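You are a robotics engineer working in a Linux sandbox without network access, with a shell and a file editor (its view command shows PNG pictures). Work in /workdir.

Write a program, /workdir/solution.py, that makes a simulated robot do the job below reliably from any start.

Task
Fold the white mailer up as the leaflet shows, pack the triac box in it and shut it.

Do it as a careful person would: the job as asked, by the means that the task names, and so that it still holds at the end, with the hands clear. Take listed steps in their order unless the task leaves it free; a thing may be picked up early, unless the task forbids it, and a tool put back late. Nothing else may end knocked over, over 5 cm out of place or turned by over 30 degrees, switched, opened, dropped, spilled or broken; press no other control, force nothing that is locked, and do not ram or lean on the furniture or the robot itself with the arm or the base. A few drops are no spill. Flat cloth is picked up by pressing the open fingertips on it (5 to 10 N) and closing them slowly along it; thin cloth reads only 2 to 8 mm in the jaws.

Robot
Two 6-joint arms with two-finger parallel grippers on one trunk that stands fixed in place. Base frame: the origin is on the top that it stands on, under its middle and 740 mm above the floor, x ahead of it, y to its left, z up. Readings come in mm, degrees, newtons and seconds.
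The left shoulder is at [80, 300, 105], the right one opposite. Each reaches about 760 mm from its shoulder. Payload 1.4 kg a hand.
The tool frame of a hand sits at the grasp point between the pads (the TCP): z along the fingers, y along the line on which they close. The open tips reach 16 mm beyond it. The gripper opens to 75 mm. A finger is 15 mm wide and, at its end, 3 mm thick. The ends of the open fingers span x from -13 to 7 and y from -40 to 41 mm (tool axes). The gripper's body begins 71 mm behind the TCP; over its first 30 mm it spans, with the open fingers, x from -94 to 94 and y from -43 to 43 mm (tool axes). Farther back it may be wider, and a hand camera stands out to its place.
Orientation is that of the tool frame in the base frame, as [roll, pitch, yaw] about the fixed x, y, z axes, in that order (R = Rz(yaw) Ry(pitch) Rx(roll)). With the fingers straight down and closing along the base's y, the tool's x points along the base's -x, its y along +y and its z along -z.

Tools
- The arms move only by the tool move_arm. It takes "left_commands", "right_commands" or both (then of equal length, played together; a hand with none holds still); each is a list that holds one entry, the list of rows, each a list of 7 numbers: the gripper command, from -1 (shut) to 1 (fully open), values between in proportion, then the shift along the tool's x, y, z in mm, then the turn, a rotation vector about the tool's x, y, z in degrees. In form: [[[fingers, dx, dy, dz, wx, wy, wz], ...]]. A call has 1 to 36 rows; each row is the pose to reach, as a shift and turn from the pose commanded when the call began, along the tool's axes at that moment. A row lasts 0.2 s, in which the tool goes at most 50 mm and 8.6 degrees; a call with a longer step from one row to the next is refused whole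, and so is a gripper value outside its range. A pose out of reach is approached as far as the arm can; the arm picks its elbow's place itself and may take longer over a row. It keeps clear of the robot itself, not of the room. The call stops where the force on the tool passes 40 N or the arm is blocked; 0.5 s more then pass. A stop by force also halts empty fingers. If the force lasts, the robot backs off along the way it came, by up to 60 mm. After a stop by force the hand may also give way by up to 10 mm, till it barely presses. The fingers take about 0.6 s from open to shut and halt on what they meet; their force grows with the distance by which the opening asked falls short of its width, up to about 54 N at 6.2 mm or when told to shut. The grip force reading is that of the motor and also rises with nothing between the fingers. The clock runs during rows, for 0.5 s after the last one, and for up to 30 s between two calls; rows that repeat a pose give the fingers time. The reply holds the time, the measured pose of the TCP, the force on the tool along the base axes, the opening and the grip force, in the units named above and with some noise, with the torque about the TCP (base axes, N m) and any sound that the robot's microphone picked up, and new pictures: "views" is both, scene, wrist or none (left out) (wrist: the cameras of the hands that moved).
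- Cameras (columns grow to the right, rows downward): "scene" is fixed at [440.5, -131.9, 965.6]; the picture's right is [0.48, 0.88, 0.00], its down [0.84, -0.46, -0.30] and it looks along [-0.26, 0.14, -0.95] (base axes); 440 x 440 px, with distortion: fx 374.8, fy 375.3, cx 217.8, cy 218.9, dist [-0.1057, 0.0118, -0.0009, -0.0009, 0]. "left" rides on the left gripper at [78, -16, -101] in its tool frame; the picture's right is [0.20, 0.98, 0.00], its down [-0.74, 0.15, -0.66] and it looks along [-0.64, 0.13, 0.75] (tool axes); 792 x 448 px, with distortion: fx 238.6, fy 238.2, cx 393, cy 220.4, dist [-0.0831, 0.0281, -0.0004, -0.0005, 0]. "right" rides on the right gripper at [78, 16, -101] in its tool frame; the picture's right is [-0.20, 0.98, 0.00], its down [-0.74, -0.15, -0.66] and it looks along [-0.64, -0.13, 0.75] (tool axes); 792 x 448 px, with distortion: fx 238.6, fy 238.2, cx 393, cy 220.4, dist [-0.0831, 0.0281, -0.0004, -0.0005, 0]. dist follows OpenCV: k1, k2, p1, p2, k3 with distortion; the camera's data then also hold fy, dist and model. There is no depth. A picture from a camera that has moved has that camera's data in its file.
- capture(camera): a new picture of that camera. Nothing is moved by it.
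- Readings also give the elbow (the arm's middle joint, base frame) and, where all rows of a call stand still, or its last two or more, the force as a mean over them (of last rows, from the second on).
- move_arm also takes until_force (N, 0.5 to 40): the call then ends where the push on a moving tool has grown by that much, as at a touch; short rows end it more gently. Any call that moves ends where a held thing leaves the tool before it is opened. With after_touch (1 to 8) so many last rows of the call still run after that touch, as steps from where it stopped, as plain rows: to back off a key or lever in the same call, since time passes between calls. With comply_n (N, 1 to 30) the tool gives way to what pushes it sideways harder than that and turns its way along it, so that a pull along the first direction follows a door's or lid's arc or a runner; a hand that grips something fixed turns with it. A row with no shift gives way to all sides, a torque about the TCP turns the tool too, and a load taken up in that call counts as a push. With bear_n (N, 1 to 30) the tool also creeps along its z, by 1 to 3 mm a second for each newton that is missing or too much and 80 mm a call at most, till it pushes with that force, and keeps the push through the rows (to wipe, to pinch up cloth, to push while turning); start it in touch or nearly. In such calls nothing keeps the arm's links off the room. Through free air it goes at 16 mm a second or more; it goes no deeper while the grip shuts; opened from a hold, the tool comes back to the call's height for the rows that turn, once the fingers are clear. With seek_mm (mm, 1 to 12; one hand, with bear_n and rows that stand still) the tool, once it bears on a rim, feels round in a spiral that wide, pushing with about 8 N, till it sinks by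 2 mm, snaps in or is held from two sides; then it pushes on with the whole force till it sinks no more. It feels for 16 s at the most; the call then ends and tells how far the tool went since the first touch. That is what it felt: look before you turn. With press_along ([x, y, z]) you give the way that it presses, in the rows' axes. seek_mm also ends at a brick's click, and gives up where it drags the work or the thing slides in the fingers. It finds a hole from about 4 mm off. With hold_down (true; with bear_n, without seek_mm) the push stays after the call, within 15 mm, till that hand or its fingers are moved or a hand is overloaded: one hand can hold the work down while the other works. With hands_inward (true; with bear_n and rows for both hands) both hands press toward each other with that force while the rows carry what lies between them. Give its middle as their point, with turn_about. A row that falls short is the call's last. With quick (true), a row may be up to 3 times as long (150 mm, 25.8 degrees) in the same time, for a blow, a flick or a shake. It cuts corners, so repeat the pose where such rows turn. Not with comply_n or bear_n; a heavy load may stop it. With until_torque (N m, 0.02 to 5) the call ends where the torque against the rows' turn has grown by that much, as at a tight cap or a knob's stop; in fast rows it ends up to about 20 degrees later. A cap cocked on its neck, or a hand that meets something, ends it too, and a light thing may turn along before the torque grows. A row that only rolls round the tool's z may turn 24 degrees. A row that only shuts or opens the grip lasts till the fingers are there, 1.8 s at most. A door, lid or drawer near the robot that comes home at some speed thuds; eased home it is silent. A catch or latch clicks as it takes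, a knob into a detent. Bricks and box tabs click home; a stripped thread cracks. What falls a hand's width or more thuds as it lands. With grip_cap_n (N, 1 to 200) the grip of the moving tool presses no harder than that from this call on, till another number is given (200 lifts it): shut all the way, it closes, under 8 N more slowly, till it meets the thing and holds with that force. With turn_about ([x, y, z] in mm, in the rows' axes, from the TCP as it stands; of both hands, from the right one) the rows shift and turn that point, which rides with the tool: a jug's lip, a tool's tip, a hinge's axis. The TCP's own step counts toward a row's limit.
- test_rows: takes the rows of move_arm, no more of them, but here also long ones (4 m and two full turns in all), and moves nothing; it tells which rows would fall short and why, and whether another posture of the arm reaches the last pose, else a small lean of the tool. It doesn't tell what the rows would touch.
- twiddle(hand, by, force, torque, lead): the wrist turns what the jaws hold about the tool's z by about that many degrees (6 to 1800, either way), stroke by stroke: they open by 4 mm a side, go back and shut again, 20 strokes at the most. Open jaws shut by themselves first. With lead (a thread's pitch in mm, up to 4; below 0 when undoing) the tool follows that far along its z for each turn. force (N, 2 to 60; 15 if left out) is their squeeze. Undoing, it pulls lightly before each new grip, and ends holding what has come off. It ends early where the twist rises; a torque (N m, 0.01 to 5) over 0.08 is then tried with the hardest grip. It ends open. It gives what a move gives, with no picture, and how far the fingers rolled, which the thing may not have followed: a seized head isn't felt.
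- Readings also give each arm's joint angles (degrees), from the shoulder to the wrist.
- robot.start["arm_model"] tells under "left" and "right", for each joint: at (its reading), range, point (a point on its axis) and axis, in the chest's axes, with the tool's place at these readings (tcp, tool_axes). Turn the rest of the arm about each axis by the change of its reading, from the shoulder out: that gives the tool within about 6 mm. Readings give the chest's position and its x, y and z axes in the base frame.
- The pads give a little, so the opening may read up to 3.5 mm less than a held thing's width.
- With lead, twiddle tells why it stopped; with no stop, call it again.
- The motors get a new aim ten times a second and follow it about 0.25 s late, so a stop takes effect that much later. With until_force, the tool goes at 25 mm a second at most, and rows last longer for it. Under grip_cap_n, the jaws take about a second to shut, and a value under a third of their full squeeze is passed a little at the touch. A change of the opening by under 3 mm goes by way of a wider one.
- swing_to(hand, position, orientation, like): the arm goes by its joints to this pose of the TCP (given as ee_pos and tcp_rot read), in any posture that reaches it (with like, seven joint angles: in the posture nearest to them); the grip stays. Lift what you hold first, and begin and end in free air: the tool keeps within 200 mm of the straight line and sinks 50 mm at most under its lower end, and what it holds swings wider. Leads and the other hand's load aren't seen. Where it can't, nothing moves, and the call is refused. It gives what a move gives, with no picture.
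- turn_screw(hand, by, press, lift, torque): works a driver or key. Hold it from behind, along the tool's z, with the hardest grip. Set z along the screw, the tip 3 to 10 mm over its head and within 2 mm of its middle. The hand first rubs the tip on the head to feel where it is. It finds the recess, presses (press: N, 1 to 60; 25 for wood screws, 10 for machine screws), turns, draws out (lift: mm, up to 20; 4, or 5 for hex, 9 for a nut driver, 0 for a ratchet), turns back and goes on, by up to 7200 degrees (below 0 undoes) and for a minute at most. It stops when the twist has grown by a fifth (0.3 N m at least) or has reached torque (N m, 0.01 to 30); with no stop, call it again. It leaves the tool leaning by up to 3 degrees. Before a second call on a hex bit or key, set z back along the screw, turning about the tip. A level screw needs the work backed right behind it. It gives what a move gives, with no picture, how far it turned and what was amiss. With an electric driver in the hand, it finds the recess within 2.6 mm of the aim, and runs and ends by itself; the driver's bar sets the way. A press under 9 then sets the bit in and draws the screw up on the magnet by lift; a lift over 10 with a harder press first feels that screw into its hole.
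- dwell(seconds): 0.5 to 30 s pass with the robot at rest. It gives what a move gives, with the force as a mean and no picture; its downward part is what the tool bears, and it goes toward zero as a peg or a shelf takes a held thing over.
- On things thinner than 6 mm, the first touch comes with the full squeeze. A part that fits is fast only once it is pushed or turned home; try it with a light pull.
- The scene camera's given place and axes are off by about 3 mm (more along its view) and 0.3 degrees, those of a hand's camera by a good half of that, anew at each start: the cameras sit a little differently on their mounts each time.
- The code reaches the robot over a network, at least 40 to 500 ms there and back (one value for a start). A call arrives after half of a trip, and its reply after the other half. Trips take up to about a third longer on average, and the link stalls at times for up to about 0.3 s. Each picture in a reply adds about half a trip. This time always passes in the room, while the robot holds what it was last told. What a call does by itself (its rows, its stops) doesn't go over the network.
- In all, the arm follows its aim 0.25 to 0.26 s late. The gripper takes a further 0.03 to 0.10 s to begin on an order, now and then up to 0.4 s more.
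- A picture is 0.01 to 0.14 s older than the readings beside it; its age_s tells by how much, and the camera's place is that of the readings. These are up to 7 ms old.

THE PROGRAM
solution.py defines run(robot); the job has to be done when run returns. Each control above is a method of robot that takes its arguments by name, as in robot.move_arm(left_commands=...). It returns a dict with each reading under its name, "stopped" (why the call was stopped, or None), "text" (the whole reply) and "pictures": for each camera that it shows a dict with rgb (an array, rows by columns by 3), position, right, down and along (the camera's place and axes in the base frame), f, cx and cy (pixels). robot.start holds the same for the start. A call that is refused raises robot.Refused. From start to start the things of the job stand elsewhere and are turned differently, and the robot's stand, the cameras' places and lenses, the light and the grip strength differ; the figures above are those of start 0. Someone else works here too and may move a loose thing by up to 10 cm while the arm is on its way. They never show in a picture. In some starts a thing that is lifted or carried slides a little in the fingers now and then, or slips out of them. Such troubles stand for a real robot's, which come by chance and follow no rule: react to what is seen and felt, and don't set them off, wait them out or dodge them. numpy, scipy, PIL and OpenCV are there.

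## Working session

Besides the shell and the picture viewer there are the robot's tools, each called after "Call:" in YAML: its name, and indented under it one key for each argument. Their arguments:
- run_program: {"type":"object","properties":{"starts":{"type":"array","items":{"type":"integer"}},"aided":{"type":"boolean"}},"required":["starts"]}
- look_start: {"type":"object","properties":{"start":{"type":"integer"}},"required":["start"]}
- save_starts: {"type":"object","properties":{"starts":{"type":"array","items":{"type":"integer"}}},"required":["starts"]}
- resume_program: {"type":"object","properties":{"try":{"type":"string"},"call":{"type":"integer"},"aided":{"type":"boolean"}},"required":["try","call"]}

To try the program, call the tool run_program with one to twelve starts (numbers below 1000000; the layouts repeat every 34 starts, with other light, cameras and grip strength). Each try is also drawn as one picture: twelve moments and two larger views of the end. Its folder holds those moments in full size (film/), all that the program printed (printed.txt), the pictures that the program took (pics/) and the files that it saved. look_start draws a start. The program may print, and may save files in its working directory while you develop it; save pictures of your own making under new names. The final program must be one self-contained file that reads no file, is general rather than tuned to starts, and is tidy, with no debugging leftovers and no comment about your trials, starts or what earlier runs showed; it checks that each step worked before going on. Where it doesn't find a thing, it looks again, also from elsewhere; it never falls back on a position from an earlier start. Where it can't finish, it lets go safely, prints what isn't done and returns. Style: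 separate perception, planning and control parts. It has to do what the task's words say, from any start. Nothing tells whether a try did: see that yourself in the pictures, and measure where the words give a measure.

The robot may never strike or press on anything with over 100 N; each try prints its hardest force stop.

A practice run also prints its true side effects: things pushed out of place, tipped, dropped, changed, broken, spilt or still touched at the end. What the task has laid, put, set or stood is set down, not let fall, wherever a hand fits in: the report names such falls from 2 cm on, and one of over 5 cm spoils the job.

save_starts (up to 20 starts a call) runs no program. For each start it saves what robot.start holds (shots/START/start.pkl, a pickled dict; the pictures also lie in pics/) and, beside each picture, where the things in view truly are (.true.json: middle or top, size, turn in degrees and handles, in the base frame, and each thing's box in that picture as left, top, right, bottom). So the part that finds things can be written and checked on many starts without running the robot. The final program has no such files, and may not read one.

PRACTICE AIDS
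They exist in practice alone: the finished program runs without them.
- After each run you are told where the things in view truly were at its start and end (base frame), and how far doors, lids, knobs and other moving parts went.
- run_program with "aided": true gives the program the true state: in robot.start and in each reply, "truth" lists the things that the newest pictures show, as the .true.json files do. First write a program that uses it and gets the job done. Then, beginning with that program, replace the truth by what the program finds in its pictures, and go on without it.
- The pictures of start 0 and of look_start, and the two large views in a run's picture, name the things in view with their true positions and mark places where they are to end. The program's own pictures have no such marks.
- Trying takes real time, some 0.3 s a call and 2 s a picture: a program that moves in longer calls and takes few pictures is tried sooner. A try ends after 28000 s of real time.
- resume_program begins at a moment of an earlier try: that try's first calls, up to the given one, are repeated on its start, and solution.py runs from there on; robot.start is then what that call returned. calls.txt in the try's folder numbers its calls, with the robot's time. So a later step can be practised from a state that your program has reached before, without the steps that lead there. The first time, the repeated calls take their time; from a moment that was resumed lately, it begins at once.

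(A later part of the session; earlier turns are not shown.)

```bash
cd /workdir && ls && wc -l src/*.py && cat mk && cat o && nproc && free -g
```

```text
bak
dev
mk
o
pics
runs
shots
solution.py
src
start0
v
  276 src/p1_geometry.py
  451 src/p2_perception.py
  354 src/p3_planning.py
  120 src/p4_control.py
  645 src/p5_job.py
 1846 total
#!/usr/bin/env python
"""mk final | mk key=value ...   builds solution.py"""
import sys; sys.path.insert(0,'/workdir/dev'); import build
if sys.argv[1:]==['final']: open('/workdir/solution.py','w').write(build.source())
else:
    open('/workdir/solution.py','w').write(build.source()+'''

def run(robot):
    import sys; sys.path.insert(0,'/workdir/dev'); import harness
    class S:
        def __getattr__(s,k): return globals()[k]
        def __setattr__(s,k,v): globals()[k]=v
    harness.run(S(),robot,%s)
'''%','.join(sys.argv[1:]))
compile(open('/workdir/solution.py').read(),'s','exec')
#!/usr/bin/env python
"""o [run] [suffix] [steps in full, e.g. 3,4 | last] [steps with looks]"""
import sys,glob,re,time
a=sys.argv[1:]+['']*4
run=int(a[0]) if a[0].strip('-') else max(int(d.split('/')[-1].split('_')[0]) for d in glob.glob('/workdir/runs/*_*'))
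print(time.strftime('%H:%M'))
for d in sorted(glob.glob('/workdir/runs/%03d_*%s'%(run,a[1].strip('-')))):
    print('==',d.split('/')[-1]);L=open(d+'/out.txt').read().split('\n');step=-1
    last=max([int(l.split()[0]) for l in L if re.match(r'\d+ ',l)] or [0])
    full=[last] if a[2]=='last' else [int(x) for x in a[2].split(',') if x.strip('-')];looks=full+[int(x) for x in a[3].split(',') if x]
    line=''
    for l in L:
        if re.match(r'\d+ ',l):
            step=int(l.split()[0]);m=re.match(r'\d+ .* (#\d+) (\d\d:\d\d)(.*)',l)
            if line: print(line)
            line='%d%s%s'%(step,m[1],m[3]);state={}
            if step in looks: print(line);line=''
            continue
        if l.startswith('   '):
            if step in full: print(re.sub(r'^ +(\w{4})\w*',r' \1',l))
            elif step>=0:
                ch=re.search(r' w\d+( .*)',l)
                if ch and step not in looks:
                    for t in re.findall(r' (@\S+ t\d+|[A-Za-z]+-?\d+)',ch[1]):
                        k=re.match(r'@|[A-Za-z]+',t)[0];line=re.sub(r' %s'%(r'@\S+ t\d+' if k=='@' else k+r'-?\d+(?= |$)'),'',line)+' '+t
        elif l.startswith(' #'):
            if step in looks: print(l.rstrip('| '))
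            elif ' NO ' in l and step>0: line+=' NO'+l.split()[0]
            elif re.search(r' d(\d\d+)',l) and step>0: line+=' (%s%s)'%(l.split()[0],re.search(r' d\d+',l)[0])
            if step not in looks and '|' in l:
                for t in re.findall(r' (@\S+ t\d+|[A-Za-z]+-?\d+)',l.split('|')[1]):
                    k=re.match(r'@|[A-Za-z]+',t)[0];line=re.sub(r' %s'%(r'@\S+ t\d+' if k=='@' else k+r'-?\d+(?= |$)'),'',line)+' '+t
        elif l.startswith('  !') and step not in looks: line+=' '+re.sub(r'\(1 is at the shoulder\)|hand ','',l.strip())[:70 if 'stopped' in l else 26]
        elif l.startswith(' edge'): line+=l
        elif l.strip():
            if line: print(line);line=''
            print(re.sub(r'(Not done: [^;]*).*',r'\1',l))
    if line: print(line)
    p=open(d+'/printed.txt').read() if glob.glob(d+'/printed.txt') else ''
    if 'Traceback' in p: print(p[-500:])
2
               total        used        free      shared  buff/cache   available
Mem:               3           0           3           0           0           3
Swap:              0           0           0
```

```bash
cd /workdir && cat src/p1_geometry.py
```

```text
"""Fold the white mailer up, pack the triac box in it and shut it.

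The parts are geometry, perception, planning, control and the job itself.
Lengths are in mm, angles in degrees and forces in N.
"""
import re
from collections import namedtuple
from functools import lru_cache

import cv2
import numpy as np
from scipy.ndimage import gaussian_filter1d, maximum_filter1d
from scipy.sparse.csgraph import dijkstra
from scipy.spatial.transform import Rotation

# ======================================================================================
# Geometry: poses, the robot's shape and the mailer's pattern
# ======================================================================================

LEFT, RIGHT = -1, 1
SIDES = (LEFT, RIGHT)
HAND = {LEFT: "left", RIGHT: "right"}
X, Y, Z = np.eye(3)


def unit(vector):
    return np.asarray(vector, float) / np.linalg.norm(vector)


def cos_sin(angle):
    return np.cos(np.radians(angle)), np.sin(np.radians(angle))


def wrapped(angle):
    return (angle + 180) % 360 - 180


def turned(vector):
    """The rotation matrix of a rotation vector."""
    return cv2.Rodrigues(np.radians(np.asarray(vector, float)))[0]


def pose(rotation, place):
    result = np.eye(4)
    result[:3, :3], result[:3, 3] = rotation, place
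    return result


def invert(frame):
    return pose(frame[:3, :3].T, -frame[:3, :3].T @ frame[:3, 3])


def apply(frame, points):
    return np.asarray(points, float) @ frame[:3, :3].T + frame[:3, 3]


def about(axis, point, angle):
    rotation = turned(np.asarray(axis) * angle)
    return pose(rotation, point - rotation @ point)


def on_table(x, y, yaw):
    return pose(turned(Z * yaw), (x, y, 0))


def turn_between(start, end):
    return Rotation.from_matrix(start[:3, :3].T @ end[:3, :3]).as_rotvec(degrees=True)


def blend(start, end, share):
    rotation = start[:3, :3] @ turned(share * turn_between(start, end))
    return pose(rotation, start[:3, 3] + share * (end[:3, 3] - start[:3, 3]))


def block(xs, ys, zs):
    return np.array([(x, y, z) for x in xs for y in ys for z in zs], float)


def cylinder(start, end, radius):
    along = unit(np.subtract(end, start))
    across = radius * unit(np.cross(along, (0.3, 0.5, 0.8)))
    ring = np.array([turned(along * angle) @ across for angle in range(0, 360, 45)])
    return np.r_[ring + start, ring + end]


def filled(corners):
    """The corners of a convex part, and points on the lines between them."""
    first, second = np.triu_indices(len(corners), 1)
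    return np.linspace(corners[first], corners[second], 5).reshape(-1, 3)


def inside(polygon, points):
    (x0, y0), (x1, y1) = polygon.T, np.roll(polygon, -1, 0).T
    x, y = points[:, :1], points[:, 1:2]
    crosses = ((y0 > y) != (y1 > y)) & (x < x0 + (x1 - x0) * (y - y0) / (y1 - y0 + 1e-9))
    return crosses.sum(1) % 2 == 1


# ---- The arms -------------------------------------------------------------------------

JOINT_POINTS = np.array([(60, 0, 64), (80, 0, 105), (80, 0, 369),
                         (325, 0, 429), (399, 0, 429), (434, 0, 429)], float)
JOINT_REST = np.array([0, 0, 90, 0, 90, 0.0])
JOINT_LOW = np.array([-148, -88, 2, -88, 2, -118.0])
JOINT_HIGH = np.array([173, 118, 175, 88, 178, 118.0])
SERVO_GIVE = np.degrees(1 / np.array([80, 80, 80, 10, 10, 10.0]))  # degrees per N m, shown by the readings
GEAR_GIVE = np.array([0.06, 0.06, 0.06, 1, 1, 1])                  # degrees per N m, not shown by them
HAND_WEIGHT = 11.0
HAND_CENTRE = np.array([-30, 0, -110.0])
TIP = np.array([0, 0, 16.0])
HAND_CAMERA = {side: pose(turned(11.6 * side * Z) @ turned(-41 * Y) @ turned(90 * Z), (78, 16 * side, -101))
               for side in SIDES}
FULLY_OPEN = 75.0
FINGER_SECTIONS = ((16, -7, 2.3), (-5, -25, 6), (-25, -42, 11.5), (-36, -58, 17), (-45, -93, 22), (-54, -93, 25))
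POST = (((0, 0, 0), (0, 0, 35), 52), ((0, 0, 35), (0, 0, 75), 38), ((0, 0, 75), (-170, 0, 700), 22))
BASE_PLATE = block((25, 95), (200, 400), (0, 12))

HAND_BOXES = (((-45, -45, -45), (7, 45, 16)), ((-94, -45, -300), (10, 45, -45)), ((10, -45, -150), (120, 45, -75)))

Posture = namedtuple("Posture", "tool points axes")
Obstacle = namedtuple("Obstacle", "frame low high")


def posture(side, joints):
    """The tool's pose, and a point and the axis of each joint."""
    shift = -300 * side * Y
    frame, points, axes = np.eye(4), [], []
    for point, axis, angle in zip(JOINT_POINTS + shift, (side * Z, Y, Y, Y, -side * Z, side * X),
                                  joints - JOINT_REST):
        points.append(apply(frame, point))
        axes.append(frame[:3, :3] @ axis)
        frame = frame @ about(axis, point, angle)
    return Posture(frame @ pose(turned(90 * Y), shift + (565.3, 0, 385)), np.array(points), np.array(axes))


def joints_for(side, tool):
    """The joint angles that give the tool this pose, with the elbow up."""
    wrist = apply(tool, (-44, 0, -166.3)) - (60, -300 * side, 105)
    yaw = np.degrees(np.arctan2(wrist[1], wrist[0]))
    local = turned(-yaw * Z) @ tool[:3, :3]
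    swing = np.degrees(np.arcsin(np.clip(local[1, 2], -1, 1)))
    pitch = (np.degrees(np.arctan2(-local[2, 2], local[0, 2])) + 90) % 360 - 90
    jaws = (turned(pitch * Y) @ turned(swing * Z)).T @ local[:, 1]
    out = np.hypot(*wrist[:2]) - 20 - 74 * cos_sin(pitch)[0]
    up = wrist[2] + 74 * cos_sin(pitch)[1]
    upper, fore = 264, np.hypot(245, 60)
    bend = np.arccos(np.clip((out ** 2 + up ** 2 - upper ** 2 - fore ** 2) / (2 * upper * fore), -1, 1))
    shoulder = np.degrees(np.arctan2(out, up) - np.arctan2(fore * np.sin(bend), upper + fore * np.cos(bend)))
    elbow = np.degrees(bend + np.arctan2(60, 245))
    return np.array([side * yaw, shoulder, elbow, pitch + 90 - shoulder - elbow, 90 - side * swing,
                     side * np.degrees(np.arctan2(jaws[2], jaws[1]))])


def joint_torques(arm, point, force):
    """What a force at a point of the tool makes of torque at the joints, in N m."""
    return np.cross(arm.axes, apply(arm.tool, point) - arm.points) @ force / 1000


def sag(side, joints):
    """How far the gears give under the weight of the hand."""
    return GEAR_GIVE * joint_torques(posture(side, joints), HAND_CENTRE, -HAND_WEIGHT * Z)


def hand_parts(side, width):
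    """Convex parts of the fingers and the gripper's body, then of the camera, in the tool's axes."""
    fingers = [np.concatenate([block((back, 6.5), (sign * width / 2, sign * (width / 2 + thick)), (z,))
                               for z, back, thick in pair])
               for sign in SIDES for pair in zip(FINGER_SECTIONS, FINGER_SECTIONS[1:])]
    body = [block((-94, 10), (-43, 43), (-51, -80)), cylinder((-44, 0, -80), (-44, 0, -195), 35)]
    camera = [cylinder((74, 16 * side, -97), (98, 21 * side, -125), 22),
              cylinder((-15, 0, -125), (90, 16 * side, -122), 8)]
    return fingers + body, camera


def hand_points(side):
    """Points all over the hand, its fingers shut and half open."""
    points = np.concatenate([filled(part) for width in (0, 45) for part in sum(hand_parts(side, width), [])])
    return points[np.unique(np.round(points / 22), axis=0, return_index=True)[1]]


HAND_POINTS = {side: hand_points(side) for side in SIDES}


def arm_links(arm):
    """The links as (start, end, radius), from the table to the wrist."""
    points = [arm.points[0] * (1, 1, 0), *arm.points[1:5]]
    return list(zip(points, points[1:], (48, 42, 40, 36)))


# ---- The mailer -----------------------------------------------------------------------
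# Its frame lies under the middle of its floor, with x along the length and y toward the lid.

CARD = 3.0
HALF_LENGTH, HALF_WIDTH, WALL_HEIGHT = 88.1, 51.5, 51.0
EAR_HINGE, WING_HINGE, LID_HINGE, FLAP_HINGE = 85.0, 76.7, 99.6, 199.0
SLOT = 81.75
TRIAC_SIZE = (100.0, 52.0, 28.0)

Panel = namedtuple("Panel", "parent hinge axis outline")


def panel(parent, hinge, axis, outline):
    return Panel(parent, np.array([*hinge, CARD / 2]), np.asarray(axis, float), np.array(outline, float))


def both_halves(points):
    return points + [(-x, y) for x, y in reversed(points)]


EAR = np.array([(85, 54.5), (129.5, 54.5), (132.5, 57.5), (132.5, 81.5), (108, 96.6), (85, 97.2)])
MIDDLE_PANELS = {
    "floor": panel(None, (0, 0), X, both_halves([(HALF_LENGTH, -HALF_WIDTH), (HALF_LENGTH, HALF_WIDTH)])),
    "front": panel("floor", (0, -HALF_WIDTH), -X,
                   both_halves([(3.4, -89.5), (8.9, -93.5), (11, -100), (85, -100), (85, -HALF_WIDTH)])),
    "back": panel("floor", (0, HALF_WIDTH), X, both_halves([(85, HALF_WIDTH), (85, LID_HINGE)])),
    "lid": panel("back", (0, LID_HINGE), X, both_halves([(WING_HINGE, LID_HINGE), (WING_HINGE, FLAP_HINGE)])),
    "flap": panel("lid", (0, FLAP_HINGE), X,
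                  both_halves([(72.5, FLAP_HINGE), (72.5, 223), (70, 232), (64, 239), (55, 241.5)])),
}
SIDE_PANELS = {
    "front ear": panel("front", (EAR_HINGE, 0), -Y, EAR * (1, -1)),
    "back ear": panel("back", (EAR_HINGE, 0), -Y, EAR),
    "outer wall": panel("floor", (HALF_LENGTH, 0), -Y,
                        [(HALF_LENGTH, -52.8), (136.2, -52.8), (136.2, 52.8), (HALF_LENGTH, 52.8)]),
    "wall top": panel("outer wall", (136.2, 0), -Y, [(136.2, -48), (143.2, -48), (143.2, 48), (136.2, 48)]),
    "inner wall": panel("wall top", (143.2, 0), -Y, [(143.2, -48), (189.5, -45.5), (189.5, 45.5), (143.2, 48)]),
    "wing": panel("lid", (WING_HINGE, 0), -Y,
                  [(WING_HINGE, 102.5), (82, 103), (90, 106.7), (97.5, 112.6), (104.3, 120.5), (110.3, 130.3),
                   (116.3, 144), (116.3, 178.5), (WING_HINGE, 193.3)]),
}
RIGHT_HALF = {**MIDDLE_PANELS, **SIDE_PANELS}


def own(side, name):
    """The full name of a panel on this side."""
    return f"{HAND[side]} {name}" if name in SIDE_PANELS else name


PANELS = {own(side, name): Panel(own(side, p.parent), p.hinge * (side, 1, 1), p.axis * (1, side, 1),
                                 p.outline * (side, 1))
          for side in SIDES for name, p in RIGHT_HALF.items()}
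NAMES = list(PANELS)
HINGES = NAMES[1:]


def panel_poses(angles, panels=PANELS):
    """The pose of each panel in the mailer's frame, for the given angles of its hinges."""
    poses = {}
    for name, p in panels.items():
        poses[name] = poses[p.parent] @ about(p.axis, p.hinge, angles.get(name, 0)) if p.parent else np.eye(4)
    return poses


def rides_on(name, hinge):
    return name is not None and (name == hinge or rides_on(PANELS[name].parent, hinge))


def rim_samples(spacing=4):
    """Points round all panels: (panel's number, point, direction, outward normal, whether the card is cut)."""
    samples = []
    for number, p in enumerate(PANELS.values()):
        for start, end in zip(p.outline, np.roll(p.outline, -1, 0)):
            count = max(1, round(np.linalg.norm(end - start) / spacing))
            points = start + np.outer((np.arange(count) + 0.5) / count, end - start)
            along = unit(end - start)
            outward = np.array([along[1], -along[0]])
            if inside(p.outline, points + 0.2 * outward).all():
                outward = -outward
            joined = np.any([inside(other.outline, points + 0.3 * outward) for other in PANELS.values()], 0)
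            samples += [(number, (*point, 0), (*along, 0), (*outward, 0), not hinge)
                        for point, hinge in zip(points, joined)]
    return [np.array(column) for column in zip(*samples)]


RIM = rim_samples()
RIDES = np.array([[rides_on(name, hinge) for hinge in HINGES] for name in NAMES])
```

```bash
cd /workdir && cat src/p5_job.py
```

```text
# ======================================================================================
# The job: the leaflet's steps, each checked and tried again where it did not work
# ======================================================================================

class Job:
    TRIES = 3

    def __init__(self, robot):
        self.tracker = Tracker()
        self.arms = Arms(robot, self.tracker)
        self.quarter = 0      # the keys' frame is turned by this from the mailer's
        self.edge = None      # how far ahead the table ends
        self.triac = None     # where the triac box lies
        self.holder = None    # the hand that holds the front wall, with the frame and lean of its grip

    def steps(self):
        return [("find the mailer", self.find_mailer),
                ("make room for the mailer", self.park_triac),
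                ("slide the mailer to the table's edge", self.slide_to_edge),
                ("raise the back wall", self.raise_back_wall),
                ("raise the front wall", self.raise_front_wall),
                ("fold the left ears in", lambda: self.fold_ears(LEFT)),
                ("fold the left side wall", lambda: self.fold_side(LEFT)),
                ("fold the right ears in", lambda: self.fold_ears(RIGHT)),
                ("fold the right side wall", lambda: self.fold_side(RIGHT)),
                ("pack the triac box", self.pack),
                ("bend the left wing", lambda: self.bend_wing(LEFT)),
                ("bend the right wing", lambda: self.bend_wing(RIGHT)),
                ("bend the tuck flap", self.bend_flap),
                ("shut the lid", self.shut_lid)]

    def run(self):
        steps = self.steps()
        for number, (name, step) in enumerate(steps):
            if not self.attempt(name, step):
                print("Not done:", "; ".join(name for name, _ in steps[number:]))
                return
        print("The mailer is folded, packed and shut.")

    def attempt(self, name, step):
        for number in range(self.TRIES):
            try:
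                if number:
                    self.tracker.loosen(15, 6, 6)
                    self.survey()
                step()
                return True
            except (Setback, self.arms.robot.Refused) as trouble:
                print(f"Setback at '{name}': {trouble}")
                self.let_go()
        return False

    # ---- Moving and looking

    def frame(self):
        x, y, yaw = self.tracker.place()
        return on_table(x, y, yaw + self.quarter)

    def angle(self, name, side=RIGHT):
        return self.tracker.angles()[own(side, name)]

    def angles(self, side):
        return {name: self.angle(name, side) for name in list(RIGHT_HALF)[1:]}

    def expect(self, side, name, angle, spread):
        self.tracker.expect_fold(own(side, name), angle, spread)

    def measure(self, side, name):
        """The angle of a fold; unless it is known, this hand looks at it from one place after another."""
        name = own(side, name)
        if self.tracker.spreads()[name] > 2:
            for _ in self.tour(side, self.tracker.landmarks(name), 4):
                if self.look(side) and self.tracker.spreads()[name] < 2:
                    break
        return self.tracker.angles()[name]

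    def check(self, side, name, low, high):
        angle = self.measure(side, name)
        if not low <= angle <= high:
            raise Setback(f"the {own(side, name)} stands at {angle:.0f} degrees")

    def tip(self, side, tip=TIP):
        """Where a point of the hand is, in the terms of that hand's keys."""
        return apply(invert(self.frame()) @ self.arms.tool(side), np.multiply(tip, (1, side, 1))) * (side, 1, 1)

    def go(self, side, *keys, frame=None, **options):
        frame = self.frame() if frame is None else frame
        self.arms.move(side, [target_of(key, frame, side) for key in keys], **options)

    def obstacles(self, side):
        return self.tracker.obstacles() + [Obstacle(self.arms.tool(-side), *box) for box in HAND_BOXES]

    def travel(self, side, target):
        """Glide to a target, round the mailer and the other hand."""
        for stop in detour(side, self.arms.joints(side), joints_for(side, target.tool), self.obstacles(side)) + [target]:
            self.arms.glide(side, stop)

    def tour(self, side, spots, count):
        """Bring the hand to one pose after another from which it sees the spots."""
        for target in view_targets(side, spots, count, self.obstacles(side)):
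            self.travel(side, target)
            yield

    def rest(self, side):
        self.travel(side, rest_target(side))

    def look(self, camera, search=False):
        """Take a picture and bring the mailer's place and folds up to date; tells whether it was seen."""
        view = self.arms.view(camera)
        return (not search and self.tracker.update(view)) or self.tracker.update(view, search=True)

    def approach(self, side, key):
        """Glide to a key in free air and look from there; follow the mailer if it has moved."""
        for _ in range(3):
            aim = target_of(key, self.frame(), side)
            self.travel(side, aim)
            if not self.look(side) and not self.look(SCENE):
                return
            if np.linalg.norm(target_of(key, self.frame(), side).tool[:3, 3] - aim.tool[:3, 3]) < 15:
                return

    def overlook(self, side, count=1):
        """Look at the mailer from above; tells whether it was seen."""
        return sum(self.look(side) for _ in self.tour(side, self.tracker.landmarks(), count)) > 0

    def locate(self):
        """Search the whole table for the mailer."""
        self.tracker.expect_place(self.tracker.place(), 300, 90)
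        if self.look(SCENE, search=True):
            return
        for side in (RIGHT, LEFT):
            found = any(self.look(SCENE, search=True) or self.look(side, search=True)
                        for _ in self.tour(side, table_spots((80, 330), (50 * side, -330 * side)), 3))
            self.rest(side)
            if found:
                return
        raise Setback("the mailer is not to be seen")

    def survey(self, count=1):
        """Look at the mailer with each hand in turn, which also shows the errors of that arm."""
        for side in sorted(SIDES, key=lambda side: side * self.tracker.place()[1]):
            if not self.overlook(side, count):
                self.locate()
                self.overlook(side, count)
            self.rest(side)

    def let_go(self):
        """Open what grips, draw both hands back along their fingers and bring them to rest."""
        self.holder = None
        for side in SIDES:
            try:
                self.arms.relax(side)
                self.arms.grip(side, min(self.arms.width(side) + 14, FULLY_OPEN), grip_cap_n=200)
                if np.linalg.norm(self.arms.tool(side)[:3, 3] - rest_target(side).tool[:3, 3]) > 40:
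                    self.arms.move(side, [Target(self.arms.tool(side) @ pose(np.eye(3), -50 * Z))])
                self.rest(side)
            except (Setback, self.arms.robot.Refused) as trouble:
                print(f"The {HAND[side]} hand could not be drawn back: {trouble}")

    # ---- Finding things and making room

    def find_mailer(self):
        self.locate()
        self.survey(4)

    def find_edge(self):
        for side in SIDES:
            for _ in self.tour(side, np.r_[table_spots((280, 400), (-120, 220)), self.tracker.landmarks()], 2):
                view = self.arms.view(side)
                self.tracker.update(view)
                edge, length = table_edge(view, self.tracker.eye(view))
                if length > 100:
                    self.rest(side)
                    return edge
            self.rest(side)
        raise Setback("the table's edge is not to be seen")

    def see_triac(self, camera, guess, reach, least=0.45):
        view = self.arms.view(camera)
        eye = self.tracker.eye(view)
        view.hide(eye, self.tracker.solids(self.tracker.mailer()))
        found = match_triac(view, eye, guess, reach)
        if found.score > least:
            self.triac = np.array(found[1:])
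        return found.score > least

    def confirm_triac(self):
        side, (x, y, _) = self.triac_side(), self.triac
        spots = table_spots((x - 70, x + 70), (y - 70, y + 70))
        return any(self.see_triac(side, (x, y), 40, 0.38) for _ in self.tour(side, spots, 2))

    def find_triac(self):
        """Search with the scene camera, then with the hands; what is found gets a closer look."""
        if self.see_triac(SCENE, (170, 0), 620, 0.35) and self.confirm_triac():
            return
        for side in SIDES:
            self.rest(-side)
            for y in (-190 * side, -460 * side):
                for _ in self.tour(side, table_spots((40, 300), (y - 140, y + 140)), 3):
                    if self.see_triac(side, (170, y), 220, 0.27) and self.triac_side() == side and self.confirm_triac():
                        return
        raise Setback("the triac box is not to be seen")

    def triac_side(self):
        return LEFT if self.triac[1] > 0 else RIGHT

    def parking_spot(self, side):
        return min(230, self.edge - 65), -350 * side

    def pick_triac(self, routes):
        """Grip the triac box; gives the hand, its lean and the way to the end of the best route."""
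        for _ in range(4):
            side, expected = self.triac_side(), self.triac
            grasp, lean, route = triac_grasp(side, expected, routes(side))
            self.travel(side, triac_target(grasp, lean, 75, FULLY_OPEN))
            if not self.see_triac(side, expected[:2], 40):
                self.find_triac()
            elif np.linalg.norm(self.triac[:2] - expected[:2]) < 20 and abs(wrapped(2 * (self.triac[2] - expected[2]))) < 30:
                break
        else:
            raise Setback("the triac box is not where it was seen")
        grasp = (*self.triac[:2], grasp[2] + wrapped(2 * (self.triac[2] - grasp[2])) / 2)
        self.arms.move(side, [triac_target(grasp, lean, 40), triac_target(grasp, lean, 0)], step=14, hold=1)
        self.arms.grip(side, 0, grip_cap_n=20)
        self.check_triac_held(side)
        return side, lean, [grasp, *route]

    def check_triac_held(self, side):
        if abs(self.arms.width(side) - TRIAC_SIZE[1] + 2) > 6:
            raise Setback("the triac box is not in the hand")

    def park_triac(self):
        """Set the triac box aside if it lies where the mailer is to be worked on."""
        self.edge = self.edge or self.find_edge()
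        self.find_triac()
        if abs(self.triac[1]) < 330:
            side, lean, places = self.pick_triac(lambda side: [[(*self.parking_spot(side), yaw)] for yaw in (0, 180)])
            self.arms.move(side, triac_way(side, places, lean) + [triac_target(places[-1], lean, -1)], hold=1, carrying=True)
            self.check_triac_held(side)
            self.arms.grip(side, FULLY_OPEN, grip_cap_n=200)
            self.triac = np.array(places[-1])
            self.arms.move(side, [triac_target(places[-1], lean, 75)])
        self.rest(self.triac_side())

    def slide_to_edge(self):
        """Turn the blank so that one row of ears and a wing overhang the table, where fingers get under them."""
        goal = np.array([self.edge - 50, 38, 180])
        for _ in range(6):
            off = self.tracker.place() - goal
            if -7 < off[0] < 9 and abs(off[1]) < 15 and abs(wrapped(off[2])) < 4:
                return
            self.drag(goal)
        raise Setback("the blank does not follow the finger")

    def drag(self, goal):
        plan = best_drag(self.tracker.place(), goal)
        if not plan.share:
            raise Setback("no slot of the blank is within reach")
        side = plan.side
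        self.travel(side, plan.hover())
        seen = self.look(side)
        if seen and np.linalg.norm(self.tracker.place()[:2] - plan.start[:2]) < 15:
            plan.start = self.tracker.place()
            self.arms.move(side, plan.enter(), step=10, hold=1)
            self.arms.move(side, plan.way(), step=8, turn=4, hold=1)
            self.arms.move(side, [plan.target(plan.share, height) for height in (2, 40)], step=10)
            self.tracker.expect_place(plan.place(plan.share), 5, 3)
        if not self.overlook(side):
            self.locate()
        self.rest(side)

    # ---- Front and back wall

    def hold_floor(self, side, turn, x, y, force):
        self.go(side, Key(turn, (x, y, 30), width=0), Key(turn, (x, y, 8)), step=14)
        self.go(side, Key(turn, (x, y, 1), -force * Z), step=12, hold=1)

    def push_wall_over(self, wall):
        """Push a long wall far over, harder where it lags, with the fingertips kept below its rim."""
        start, extra, outward = self.angle(wall.name), 0, 0.4
        if start > 30:
            self.go(wall.side, wall_key(wall, start - 20), step=12)
        for angle in np.linspace(start, 140, int((140 - start) / 17) + 2):
            force = min(0.6 + 0.14 * (angle - start) + 1.2 * (start < 30), 6.1) + extra
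            self.go(wall.side, wall_key(wall, angle, force, outward), step=8, hold=1)
            reached, radius = wall_contact(self.tip(wall.side))
            extra = np.clip(extra + 0.12 * (angle - reached), -2, 5)
            outward = np.clip(outward + 0.12 * (wall.radius - radius), -1.5, 1.5)
        self.expect(wall.side, wall.name, 80, 15)
        self.go(wall.side, wall_press_key(wall, 138, 9), step=5, hold=1)

    def crease_wall(self, wall, extra):
        """Press the wall far over for a while, so that it springs back no farther than upright."""
        self.go(wall.side, wall_press_key(wall, 143, 0.7 * wall.press), step=5, hold=2)
        for force in wall.press + extra + np.array([0, 2, 4]):
            self.go(wall.side, wall_press_key(wall, 148, force), step=5, hold=3)
            if wall_contact(self.tip(wall.side))[0] > 145:
                break
        self.expect(wall.side, wall.name, 86, 15)
        for side in SIDES:
            self.expect(side, wall.name + " ear", -7, 6)
        self.arms.wait(20)
        self.go(wall.side, *(wall_key(wall, angle, inset=3) for angle in (140, 130, 110, 90, 75)))
        self.tracker.loosen(9, 4, 3)

    def lever_back_wall(self):
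        self.approach(RIGHT, Key(across(57), (205, 98, 30), width=0))
        self.go(RIGHT, Key(across(57), (205, 98, -22)), Key(across(57), (172, 98, -22)), step=12, hold=1)
        self.expect(RIGHT, "back", 50, 15)
        self.go(RIGHT, *(lid_lever_key(angle, 1.8) for angle in (10, 25, 42, 60, 76, 90, 105)), step=14, hold=10)
        self.go(RIGHT, *(lid_lever_key(angle, 0) for angle in (90, 70, 50, 38)), Key(across(62), (140, 60, 45)))
        self.tracker.loosen(1.5, 1.5, 3)
        self.look(LEFT)

    def raise_back_wall(self):
        self.quarter = 90
        if self.angle("back") < 20:
            self.slide_to_edge()
            self.survey(2)
        holding = across(49)
< truncated lines 323-337 >
...7), (140, 0, 50)), Key(across(50), (190, 0, 70)))
        self.check(LEFT, "back", 78, 100)
        self.rest(LEFT)

    def raise_front_wall(self):
        self.quarter = 90
        holding, y = across(0, 25), FRONT_WALL.y
        for extra in (0, 2, 4):
            if self.measure(LEFT, "front") >= 83:
                break
            self.travel(LEFT, target_of(Key(across(40), (150, y, 70), width=0), self.frame(), LEFT))
            self.approach(RIGHT, Key(holding, (-20, -5, 65), width=0))
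            self.hold_floor(RIGHT, holding, 0, -5, 22)
            self.approach(LEFT, Key(across(55), (122, y, 25), width=0))
            if self.angle("front") < 30:
                self.go(LEFT, Key(across(55), (120, y, -18)), Key(across(55), (90, y, -18)), step=12, hold=1)
            self.push_wall_over(FRONT_WALL)
            self.crease_wall(FRONT_WALL, extra)
            self.go(LEFT, Key(across(55), (110, y, 50)), Key(across(40), (150, y, 70)))
            self.go(RIGHT, Key(holding, (0, -5, 6)), Key(holding, (-10, -5, 75)))
        self.check(LEFT, "front", 81, 100)
        self.rest(LEFT)

    # ---- Holding and carrying the mailer by its front wall

    def take(self, side, lean):
        self.approach(side, Key(along(lean), WALL_GRIP + 50 * Z, width=30))
        top = panel_point("front", self.angles(side), (WALL_GRIP[0], -HALF_WIDTH - 42, CARD / 2))[0]
        self.go(side, Key(along(lean), top + 15 * Z), Key(along(lean), WALL_GRIP), step=14, hold=1)
        self.arms.grip(side, 0, grip_cap_n=200)
        self.holder = side, self.frame(), lean
        self.tracker.loosen(2, 1.5, 2)
        if not 0.7 < self.arms.width(side) < 6:
            raise Setback("the front wall is not in the hand")

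    def move_holder(self, lift=0, roll=0, press=0):
        side, frame, lean = self.holder
        self.go(side, Key(turned(roll * Y) @ along(lean), WALL_GRIP + lift * Z, -press * Z), frame=frame, step=10, hold=1)

    def carry(self, goal):
        side, start, lean = self.holder
        end = on_table(*goal)
        way = [target_of(Key(along(lean), WALL_GRIP + lift * Z), blend(start, end, share), side)
               for share, lift in [(share, 8) for share in np.linspace(0, 1, 12)] + [(1, 0)]]
        self.tracker.expect_place(goal, 4, 2.5)
        self.holder = side, end, lean
        self.arms.move(side, way, step=12, hold=1, carrying=True)

    def release(self):
        side, frame, lean = self.holder
        self.move_holder()
        self.arms.grip(side, 20)
        self.go(side, Key(along(lean), WALL_GRIP + (5, 0, 50)), frame=frame)
        self.holder = None
        self.tracker.loosen(2.5, 1.5, 2)

    def hold_for(self, worker):
        """Bring the mailer where this hand can work on its side, and hold it there with the other."""
        side, self.quarter = -worker, 0
        if self.holder and self.holder[0] == side:
            return
        if self.holder:
            self.release()
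            self.stand_by(worker)
        goal = np.array([min(250, self.edge - 58), 45 * worker, 270])
        for _ in range(3):
            off = self.tracker.place() - goal
            if np.linalg.norm(off[:2]) < 14 and abs(wrapped(off[2])) < 7:
                break
            self.take(side, 15 if abs(wrapped(off[2])) > 40 else 40)
            self.carry(goal)
            self.release()
            self.stand_by(worker)
        else:
            raise Setback("the mailer does not come along")
        self.take(side, 40)
        self.move_holder(press=8)

    def stand_by(self, side, width=0):
        self.approach(side, STAND_BY._replace(width=width))

    # ---- Ears and side walls

    def fold_ears(self, side):
        self.hold_for(side)
        for name in ("front ear", "back ear"):
            for top in (146, 156, 162):
                if self.measure(side, name) >= 80:
                    break
                self.fold_ear(side, name, top)
            self.check(side, name, 76, 110)
        if self.measure(side, "back") < 86:
            self.nudge_back_wall(side)

    def fold_ear(self, side, name, top):
        first = max(self.angle(name, side), 0) - 20
        self.approach(side, moved(ear_key(name, self.angles(side), min(first, 0), radius=43, gap=10), (25, 0, 15)))
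        angles = self.angles(side)
        behind = ear_key(name, angles, first, radius=43, gap=10)
        self.go(side, moved(behind, (18, 0, 0)), behind, step=15)
        self.expect(side, name, 90, 25)
        self.go(side, *(ear_key(name, angles, angle, 1.5) for angle in np.linspace(first + 10, top, 9)), step=12, hold=1)
        self.arms.wait(12)
        back = [ear_key(name, angles, angle, radius=38, gap=4.5) for angle in (140, 120, 90)]
        self.go(side, *back, moved(back[-1], (15, 0, 45)), step=15)
        self.tracker.loosen(1.5, 1.5, 2)
        self.stand_by(side)

    def nudge_back_wall(self, side):
        """Draw the lid forward by its wing, which sets the back wall upright."""
        self.go(side, Key(along(50), (160, 40, 100)), Key(along(58), (150, 104, 108)), Key(along(58), (98, 104, 108)), step=25)
        self.go(side, Key(along(58), (98, 42, 108)), step=10, hold=2)
        self.go(side, Key(along(58), (98, 70, 108)), Key(along(58), (150, 70, 108)), step=15)
        self.expect(side, "back", 88, 4)
        self.tracker.loosen(1.5, 1.5, 2)
        self.stand_by(side)

    def expect_side(self, side, angles, spreads):
        for name, angle, spread in zip(("outer wall", "wall top", "inner wall"), angles, spreads):
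            self.expect(side, name, angle, spread)

    def fold_side(self, side):
        """Raise the outer wall and roll the inner wall over until its tab clicks into the slot."""
        if self.angle("outer wall", side) < 25:
            self.fold_ears(side)
        self.hold_for(side)
        if self.measure(side, "outer wall") < 84:
            self.raise_side(side)
            clicked = self.roll_side_over(side)
            self.tracker.loosen(2, 1.5, 2)
            self.expect_side(side, *(((89.5, 90, 90), (4, 1, 1)) if clicked else ((70, 65, 70), (15, 9, 9))))
            self.stand_by(side)
            self.check(side, "outer wall", 84, 98)
        self.expect_side(side, (89.5, 90, 90), (0, 0, 0))

    def raise_side(self, side):
        outer, curl = self.angle("outer wall", side), self.angle("wall top", side) + self.angle("inner wall", side)
        if outer < 25:
            self.get_under_side(side)
        elif curl < 60:
            self.approach(side, side_lift_key(outer - 15, gap=20))
        else:
            self.approach(side, moved(side_hook_key(outer - 8), (40, 0, 25)))
            self.go(side, *(side_hook_key(angle) for angle in np.linspace(outer - 8, 85, 4)), step=12, hold=1)
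            return
        self.expect_side(side, (50, 10, 3), (12, 8, 8))
        for angle, top, width in ((16, 8, 0), (40, 8, 0), (62, 8, 0), (85, 8, 26), (91, 30, 54)):
            if angle > outer - 15:
                self.go(side, side_lift_key(angle, top, width), step=12, hold=1)

    def get_under_side(self, side):
        """The holder tips the mailer so that the fingertips get under the end of the side."""
        turn = side_lift_key(0).turn
        self.approach(side, Key(turn, (220, 0, 40), width=0))
        self.move_holder(lift=12, roll=4)
        self.go(side, Key(turn, (215, 0, 8)), Key(turn, (174, 0, 7)), step=12, hold=1)
        self.go(side, Key(turn, (174, 0, 16)))
        self.move_holder(lift=-1)
        self.move_holder(press=8)
        self.expect_side(side, (9, 5, 4), (4, 4, 4))
        self.tracker.loosen(3, 2, 1)
        self.look(side)

    def roll_side_over(self, side):
        """Tells whether the tab clicked home."""
        for key in roll_over_keys():
            self.go(side, key, step=8, turn=5, hold=1)
            if np.linalg.norm(self.tip(side, key.tip) - key.place) > 16:
                raise Setback("the inner wall does not roll over")
        self.expect_side(side, (55, 55, 55), (12, 9, 9))
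        seated, clicks = Key(across(0, 36), (84.6, -7, 18), width=0), self.arms.clicks
        for rock in (8, 11, 14):
            self.go(side, Key(across(-rock, 36), (82, -7, 21), width=0), hold=4, grip_cap_n=20)
            self.go(side, Key(across(0.7 * rock, 36), (84, -7, 22)), turn=3, hold=2)
            self.go(side, Key(across(0, 36), (84.6, -7, 22)), turn=3, hold=2)
            if self.arms.width(side) < 12:
                self.go(side, seated._replace(force=-16 * Z), step=4, hold=2, grip_cap_n=12)
                self.go(side, seated)
            if self.arms.clicks > clicks:
                break
            self.go(side, Key(across(-rock, 36), (79, -7, 21), width=25), hold=2)
        self.arms.grip(side, 26, grip_cap_n=200)
        self.go(side, Key(across(10, 36), (90, -25, 80)), Key(across(15, 25), (130, -20, 100)))
        return self.arms.clicks > clicks

    # ---- Packing

    def pack(self):
        if self.holder:
            holder = self.holder[0]
            self.release()
            self.stand_by(holder)
        for side in SIDES:
            self.rest(side)

        def routes(side):
            x, y, _ = apply(self.frame(), (175 * side, -3, 0))
            return [[(*self.parking_spot(side), 180), (x, y, self.tracker.place()[2] + 90 - 90 * side)]]

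        side, lean, places = self.pick_triac(routes)
        self.arms.move(side, triac_way(side, places, lean), carrying=True)
        self.go(side, *(Key(along(lean), place) for place in ((165, -6, 74), (0, -6, 74), (0, -2, 60))), carrying=True)
        self.go(side, Key(along(lean), (0, -2, 12), -3 * Z), step=12, hold=2, carrying=True)
        self.check_triac_held(side)
        self.go(side, Key(along(lean), (0, -2, 12), width=63), hold=3, grip_cap_n=200)
        self.go(side, Key(along(lean), (0, -6, 72)), Key(along(lean), (130, -20, 85)))
        self.tracker.loosen(2, 1, 1)

    # ---- Wings, flap and lid

    def steady(self, side, turn):
        """Keep the mailer in place by pressing on the triac box in it."""
        self.stand_by(side)
        self.go(side, OVER_THE_BOX, Key(turn, (25, -8, 42)), step=25)
        self.go(side, Key(turn, (25, -8, 33), -16 * Z), step=12, hold=1)

    def unsteady(self, side, turn):
        self.go(side, Key(turn, (25, -8, 38)), OVER_THE_BOX, STAND_BY, step=25)

    def bend_wing(self, side):
        self.stand_by(side)
        self.steady(-side, along(22, 22))
        self.approach(side, moved(wing_key(self.angles(side), 0, gap=12), (40, 0, 0)))
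        angles = self.angles(side)
        self.go(side, wing_key(angles, 0, gap=12), wing_key(angles, 0, gap=3), step=15)
        self.expect(side, "wing", 98, 25)
        for pair, force in (((10, 25), 3.6), ((40, 55), 4.4), ((70, 85), 4.4), ((100, 115), 4.4)):
            self.go(side, *(wing_key(angles, angle, force) for angle in pair), step=10, hold=1)
        self.go(side, wing_key(angles, 130, 3.5, 36), wing_key(angles, 145, 2, 26), step=10, hold=1)
        self.go(side, wing_key(angles, 175, 0, 8)._replace(width=0), hold=4, grip_cap_n=15)
        self.arms.wait(5)
        free = wing_key(angles, 90, gap=2)
        self.go(side, wing_key(angles, 150, 0, 28), wing_key(angles, 120, 0, 45), free, step=10, grip_cap_n=200)
        self.go(side, moved(free, (60, 0, 10)))
        self.tracker.loosen(2.5, 2, 3)
        self.unsteady(-side, along(22, 22))
        self.stand_by(side, None)
        self.check(side, "wing", 85, 125)

    def bend_flap(self, top=112):
        self.steady(LEFT, along(34, 24))
        self.go(RIGHT, Key(along(60, 10), (140, 50, 170), width=50))
        self.go(RIGHT, flap_key(self.angles(RIGHT), 0, top, 50, 45), hold=2)
        self.look(RIGHT)
        angles = self.angles(RIGHT)
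        self.go(RIGHT, flap_key(angles, 0, top), step=15, hold=1)
        self.arms.grip(RIGHT, 0)
        if self.arms.width(RIGHT) < 0.7:
            raise Setback("the flap is not in the hand")
        self.expect(RIGHT, "flap", 61, 15)
        self.go(RIGHT, *(flap_key(angles, angle, top) for angle in np.linspace(0, top, 9)[1:]), hold=1)
        self.arms.wait(4)
        self.go(RIGHT, *(flap_key(angles, angle, top) for angle in np.linspace(top, 62, 4)[1:]))
        self.go(RIGHT, flap_key(angles, 62, top, 24), hold=2)
        self.go(RIGHT, flap_key(angles, 62, top, back_off=50))
        self.expect(RIGHT, "lid", -6, 4)
        self.tracker.loosen(5, 3, 3)
        self.unsteady(LEFT, along(34, 24))
        self.look(LEFT)
        self.check(RIGHT, "flap", 45, 90)

    def press_side_wall(self, side):
        """Keep the mailer in place by pressing on top of a side wall, clear of the lid's way."""
        above = Key(across(38, 5), (84.5, -14, 58), width=0, tip=(0, -2.3, TIP[2]))
        self.stand_by(side)
        self.approach(side, moved(above, (20, -6, 27)))
        self.go(side, above, hold=1)
        for force in (4, 16):
            self.go(side, moved(above, -7 * Z, force=force * np.array([-0.2, 0, -1])), step=8, hold=1)
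        return above

    def shut_lid(self):
        above = self.press_side_wall(LEFT)
        self.go(RIGHT, Key(along(45, 30), (110, 0, 200), width=TUCK_WIDTH))
        self.go(RIGHT, moved(tuck_key(self.angles(RIGHT), gap=12), (60, 0, 15)), hold=2)
        self.look(RIGHT)
        self.tuck(self.angles(RIGHT))
        self.go(RIGHT, lid_key(74, 25, TUCK_WIDTH, 2.5), lid_key(76, 8, TUCK_WIDTH + 4, 2.5), lid_key(78, 0, 44, 3),
                step=8, turn=5, hold=1)
        self.go(RIGHT, lid_key(84, 0, 44, 4), lid_key(88, 0, 44, 7), step=8, hold=1)
        self.go(RIGHT, lid_key(88, 0, 44, 13), step=8, hold=1)
        self.arms.wait(10)
        self.go(RIGHT, lid_key(88, 0, 44, 0), moved(lid_key(88, 0, 44, 0), 30 * Z), step=10)
        self.go(RIGHT, Key(along(40), (150, -20, 130)))
        self.go(LEFT, moved(above, -5 * Z), moved(above, 8 * Z), moved(above, (70, 0, 50)), step=10)
        self.tracker.loosen(3, 2, 2)
        self.stand_by(RIGHT, None)
        self.check(RIGHT, "lid", 84, 100)
        for side in SIDES:
            self.rest(side)

    def tuck(self, start):
        """Bring the lid down with the flap bent under, so that it passes inside the front wall."""
        self.go(RIGHT, tuck_key(start, gap=12), hold=1)
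        self.go(RIGHT, tuck_key({"back": BACK_STOP, "lid": start["lid"] + 5, "flap": start["flap"] + 5}, 40, 100),
                step=8, hold=1)
        for name, angle, spread in (("back", 90, 2), ("lid", 90, 15), ("flap", 88, 4)):
            self.expect(RIGHT, name, angle, spread)
        trim = np.zeros(2)
        for lid, flap in TUCK_WAY:
            if lid > start["lid"] + 5:
                key = tuck_key({"back": BACK_STOP, "lid": lid, "flap": flap}, 40 + 1.2 * (flap - 61), 130, trim=trim)
                self.go(RIGHT, key, step=10, hold=1)
                off = about_lid_axis(self.tip(RIGHT, key.tip)) - about_lid_axis(key.place)
                trim = np.clip(trim + off * (0.25, -0.15), -2, (7, 2))


def run(robot):
    Job(robot).run()
```

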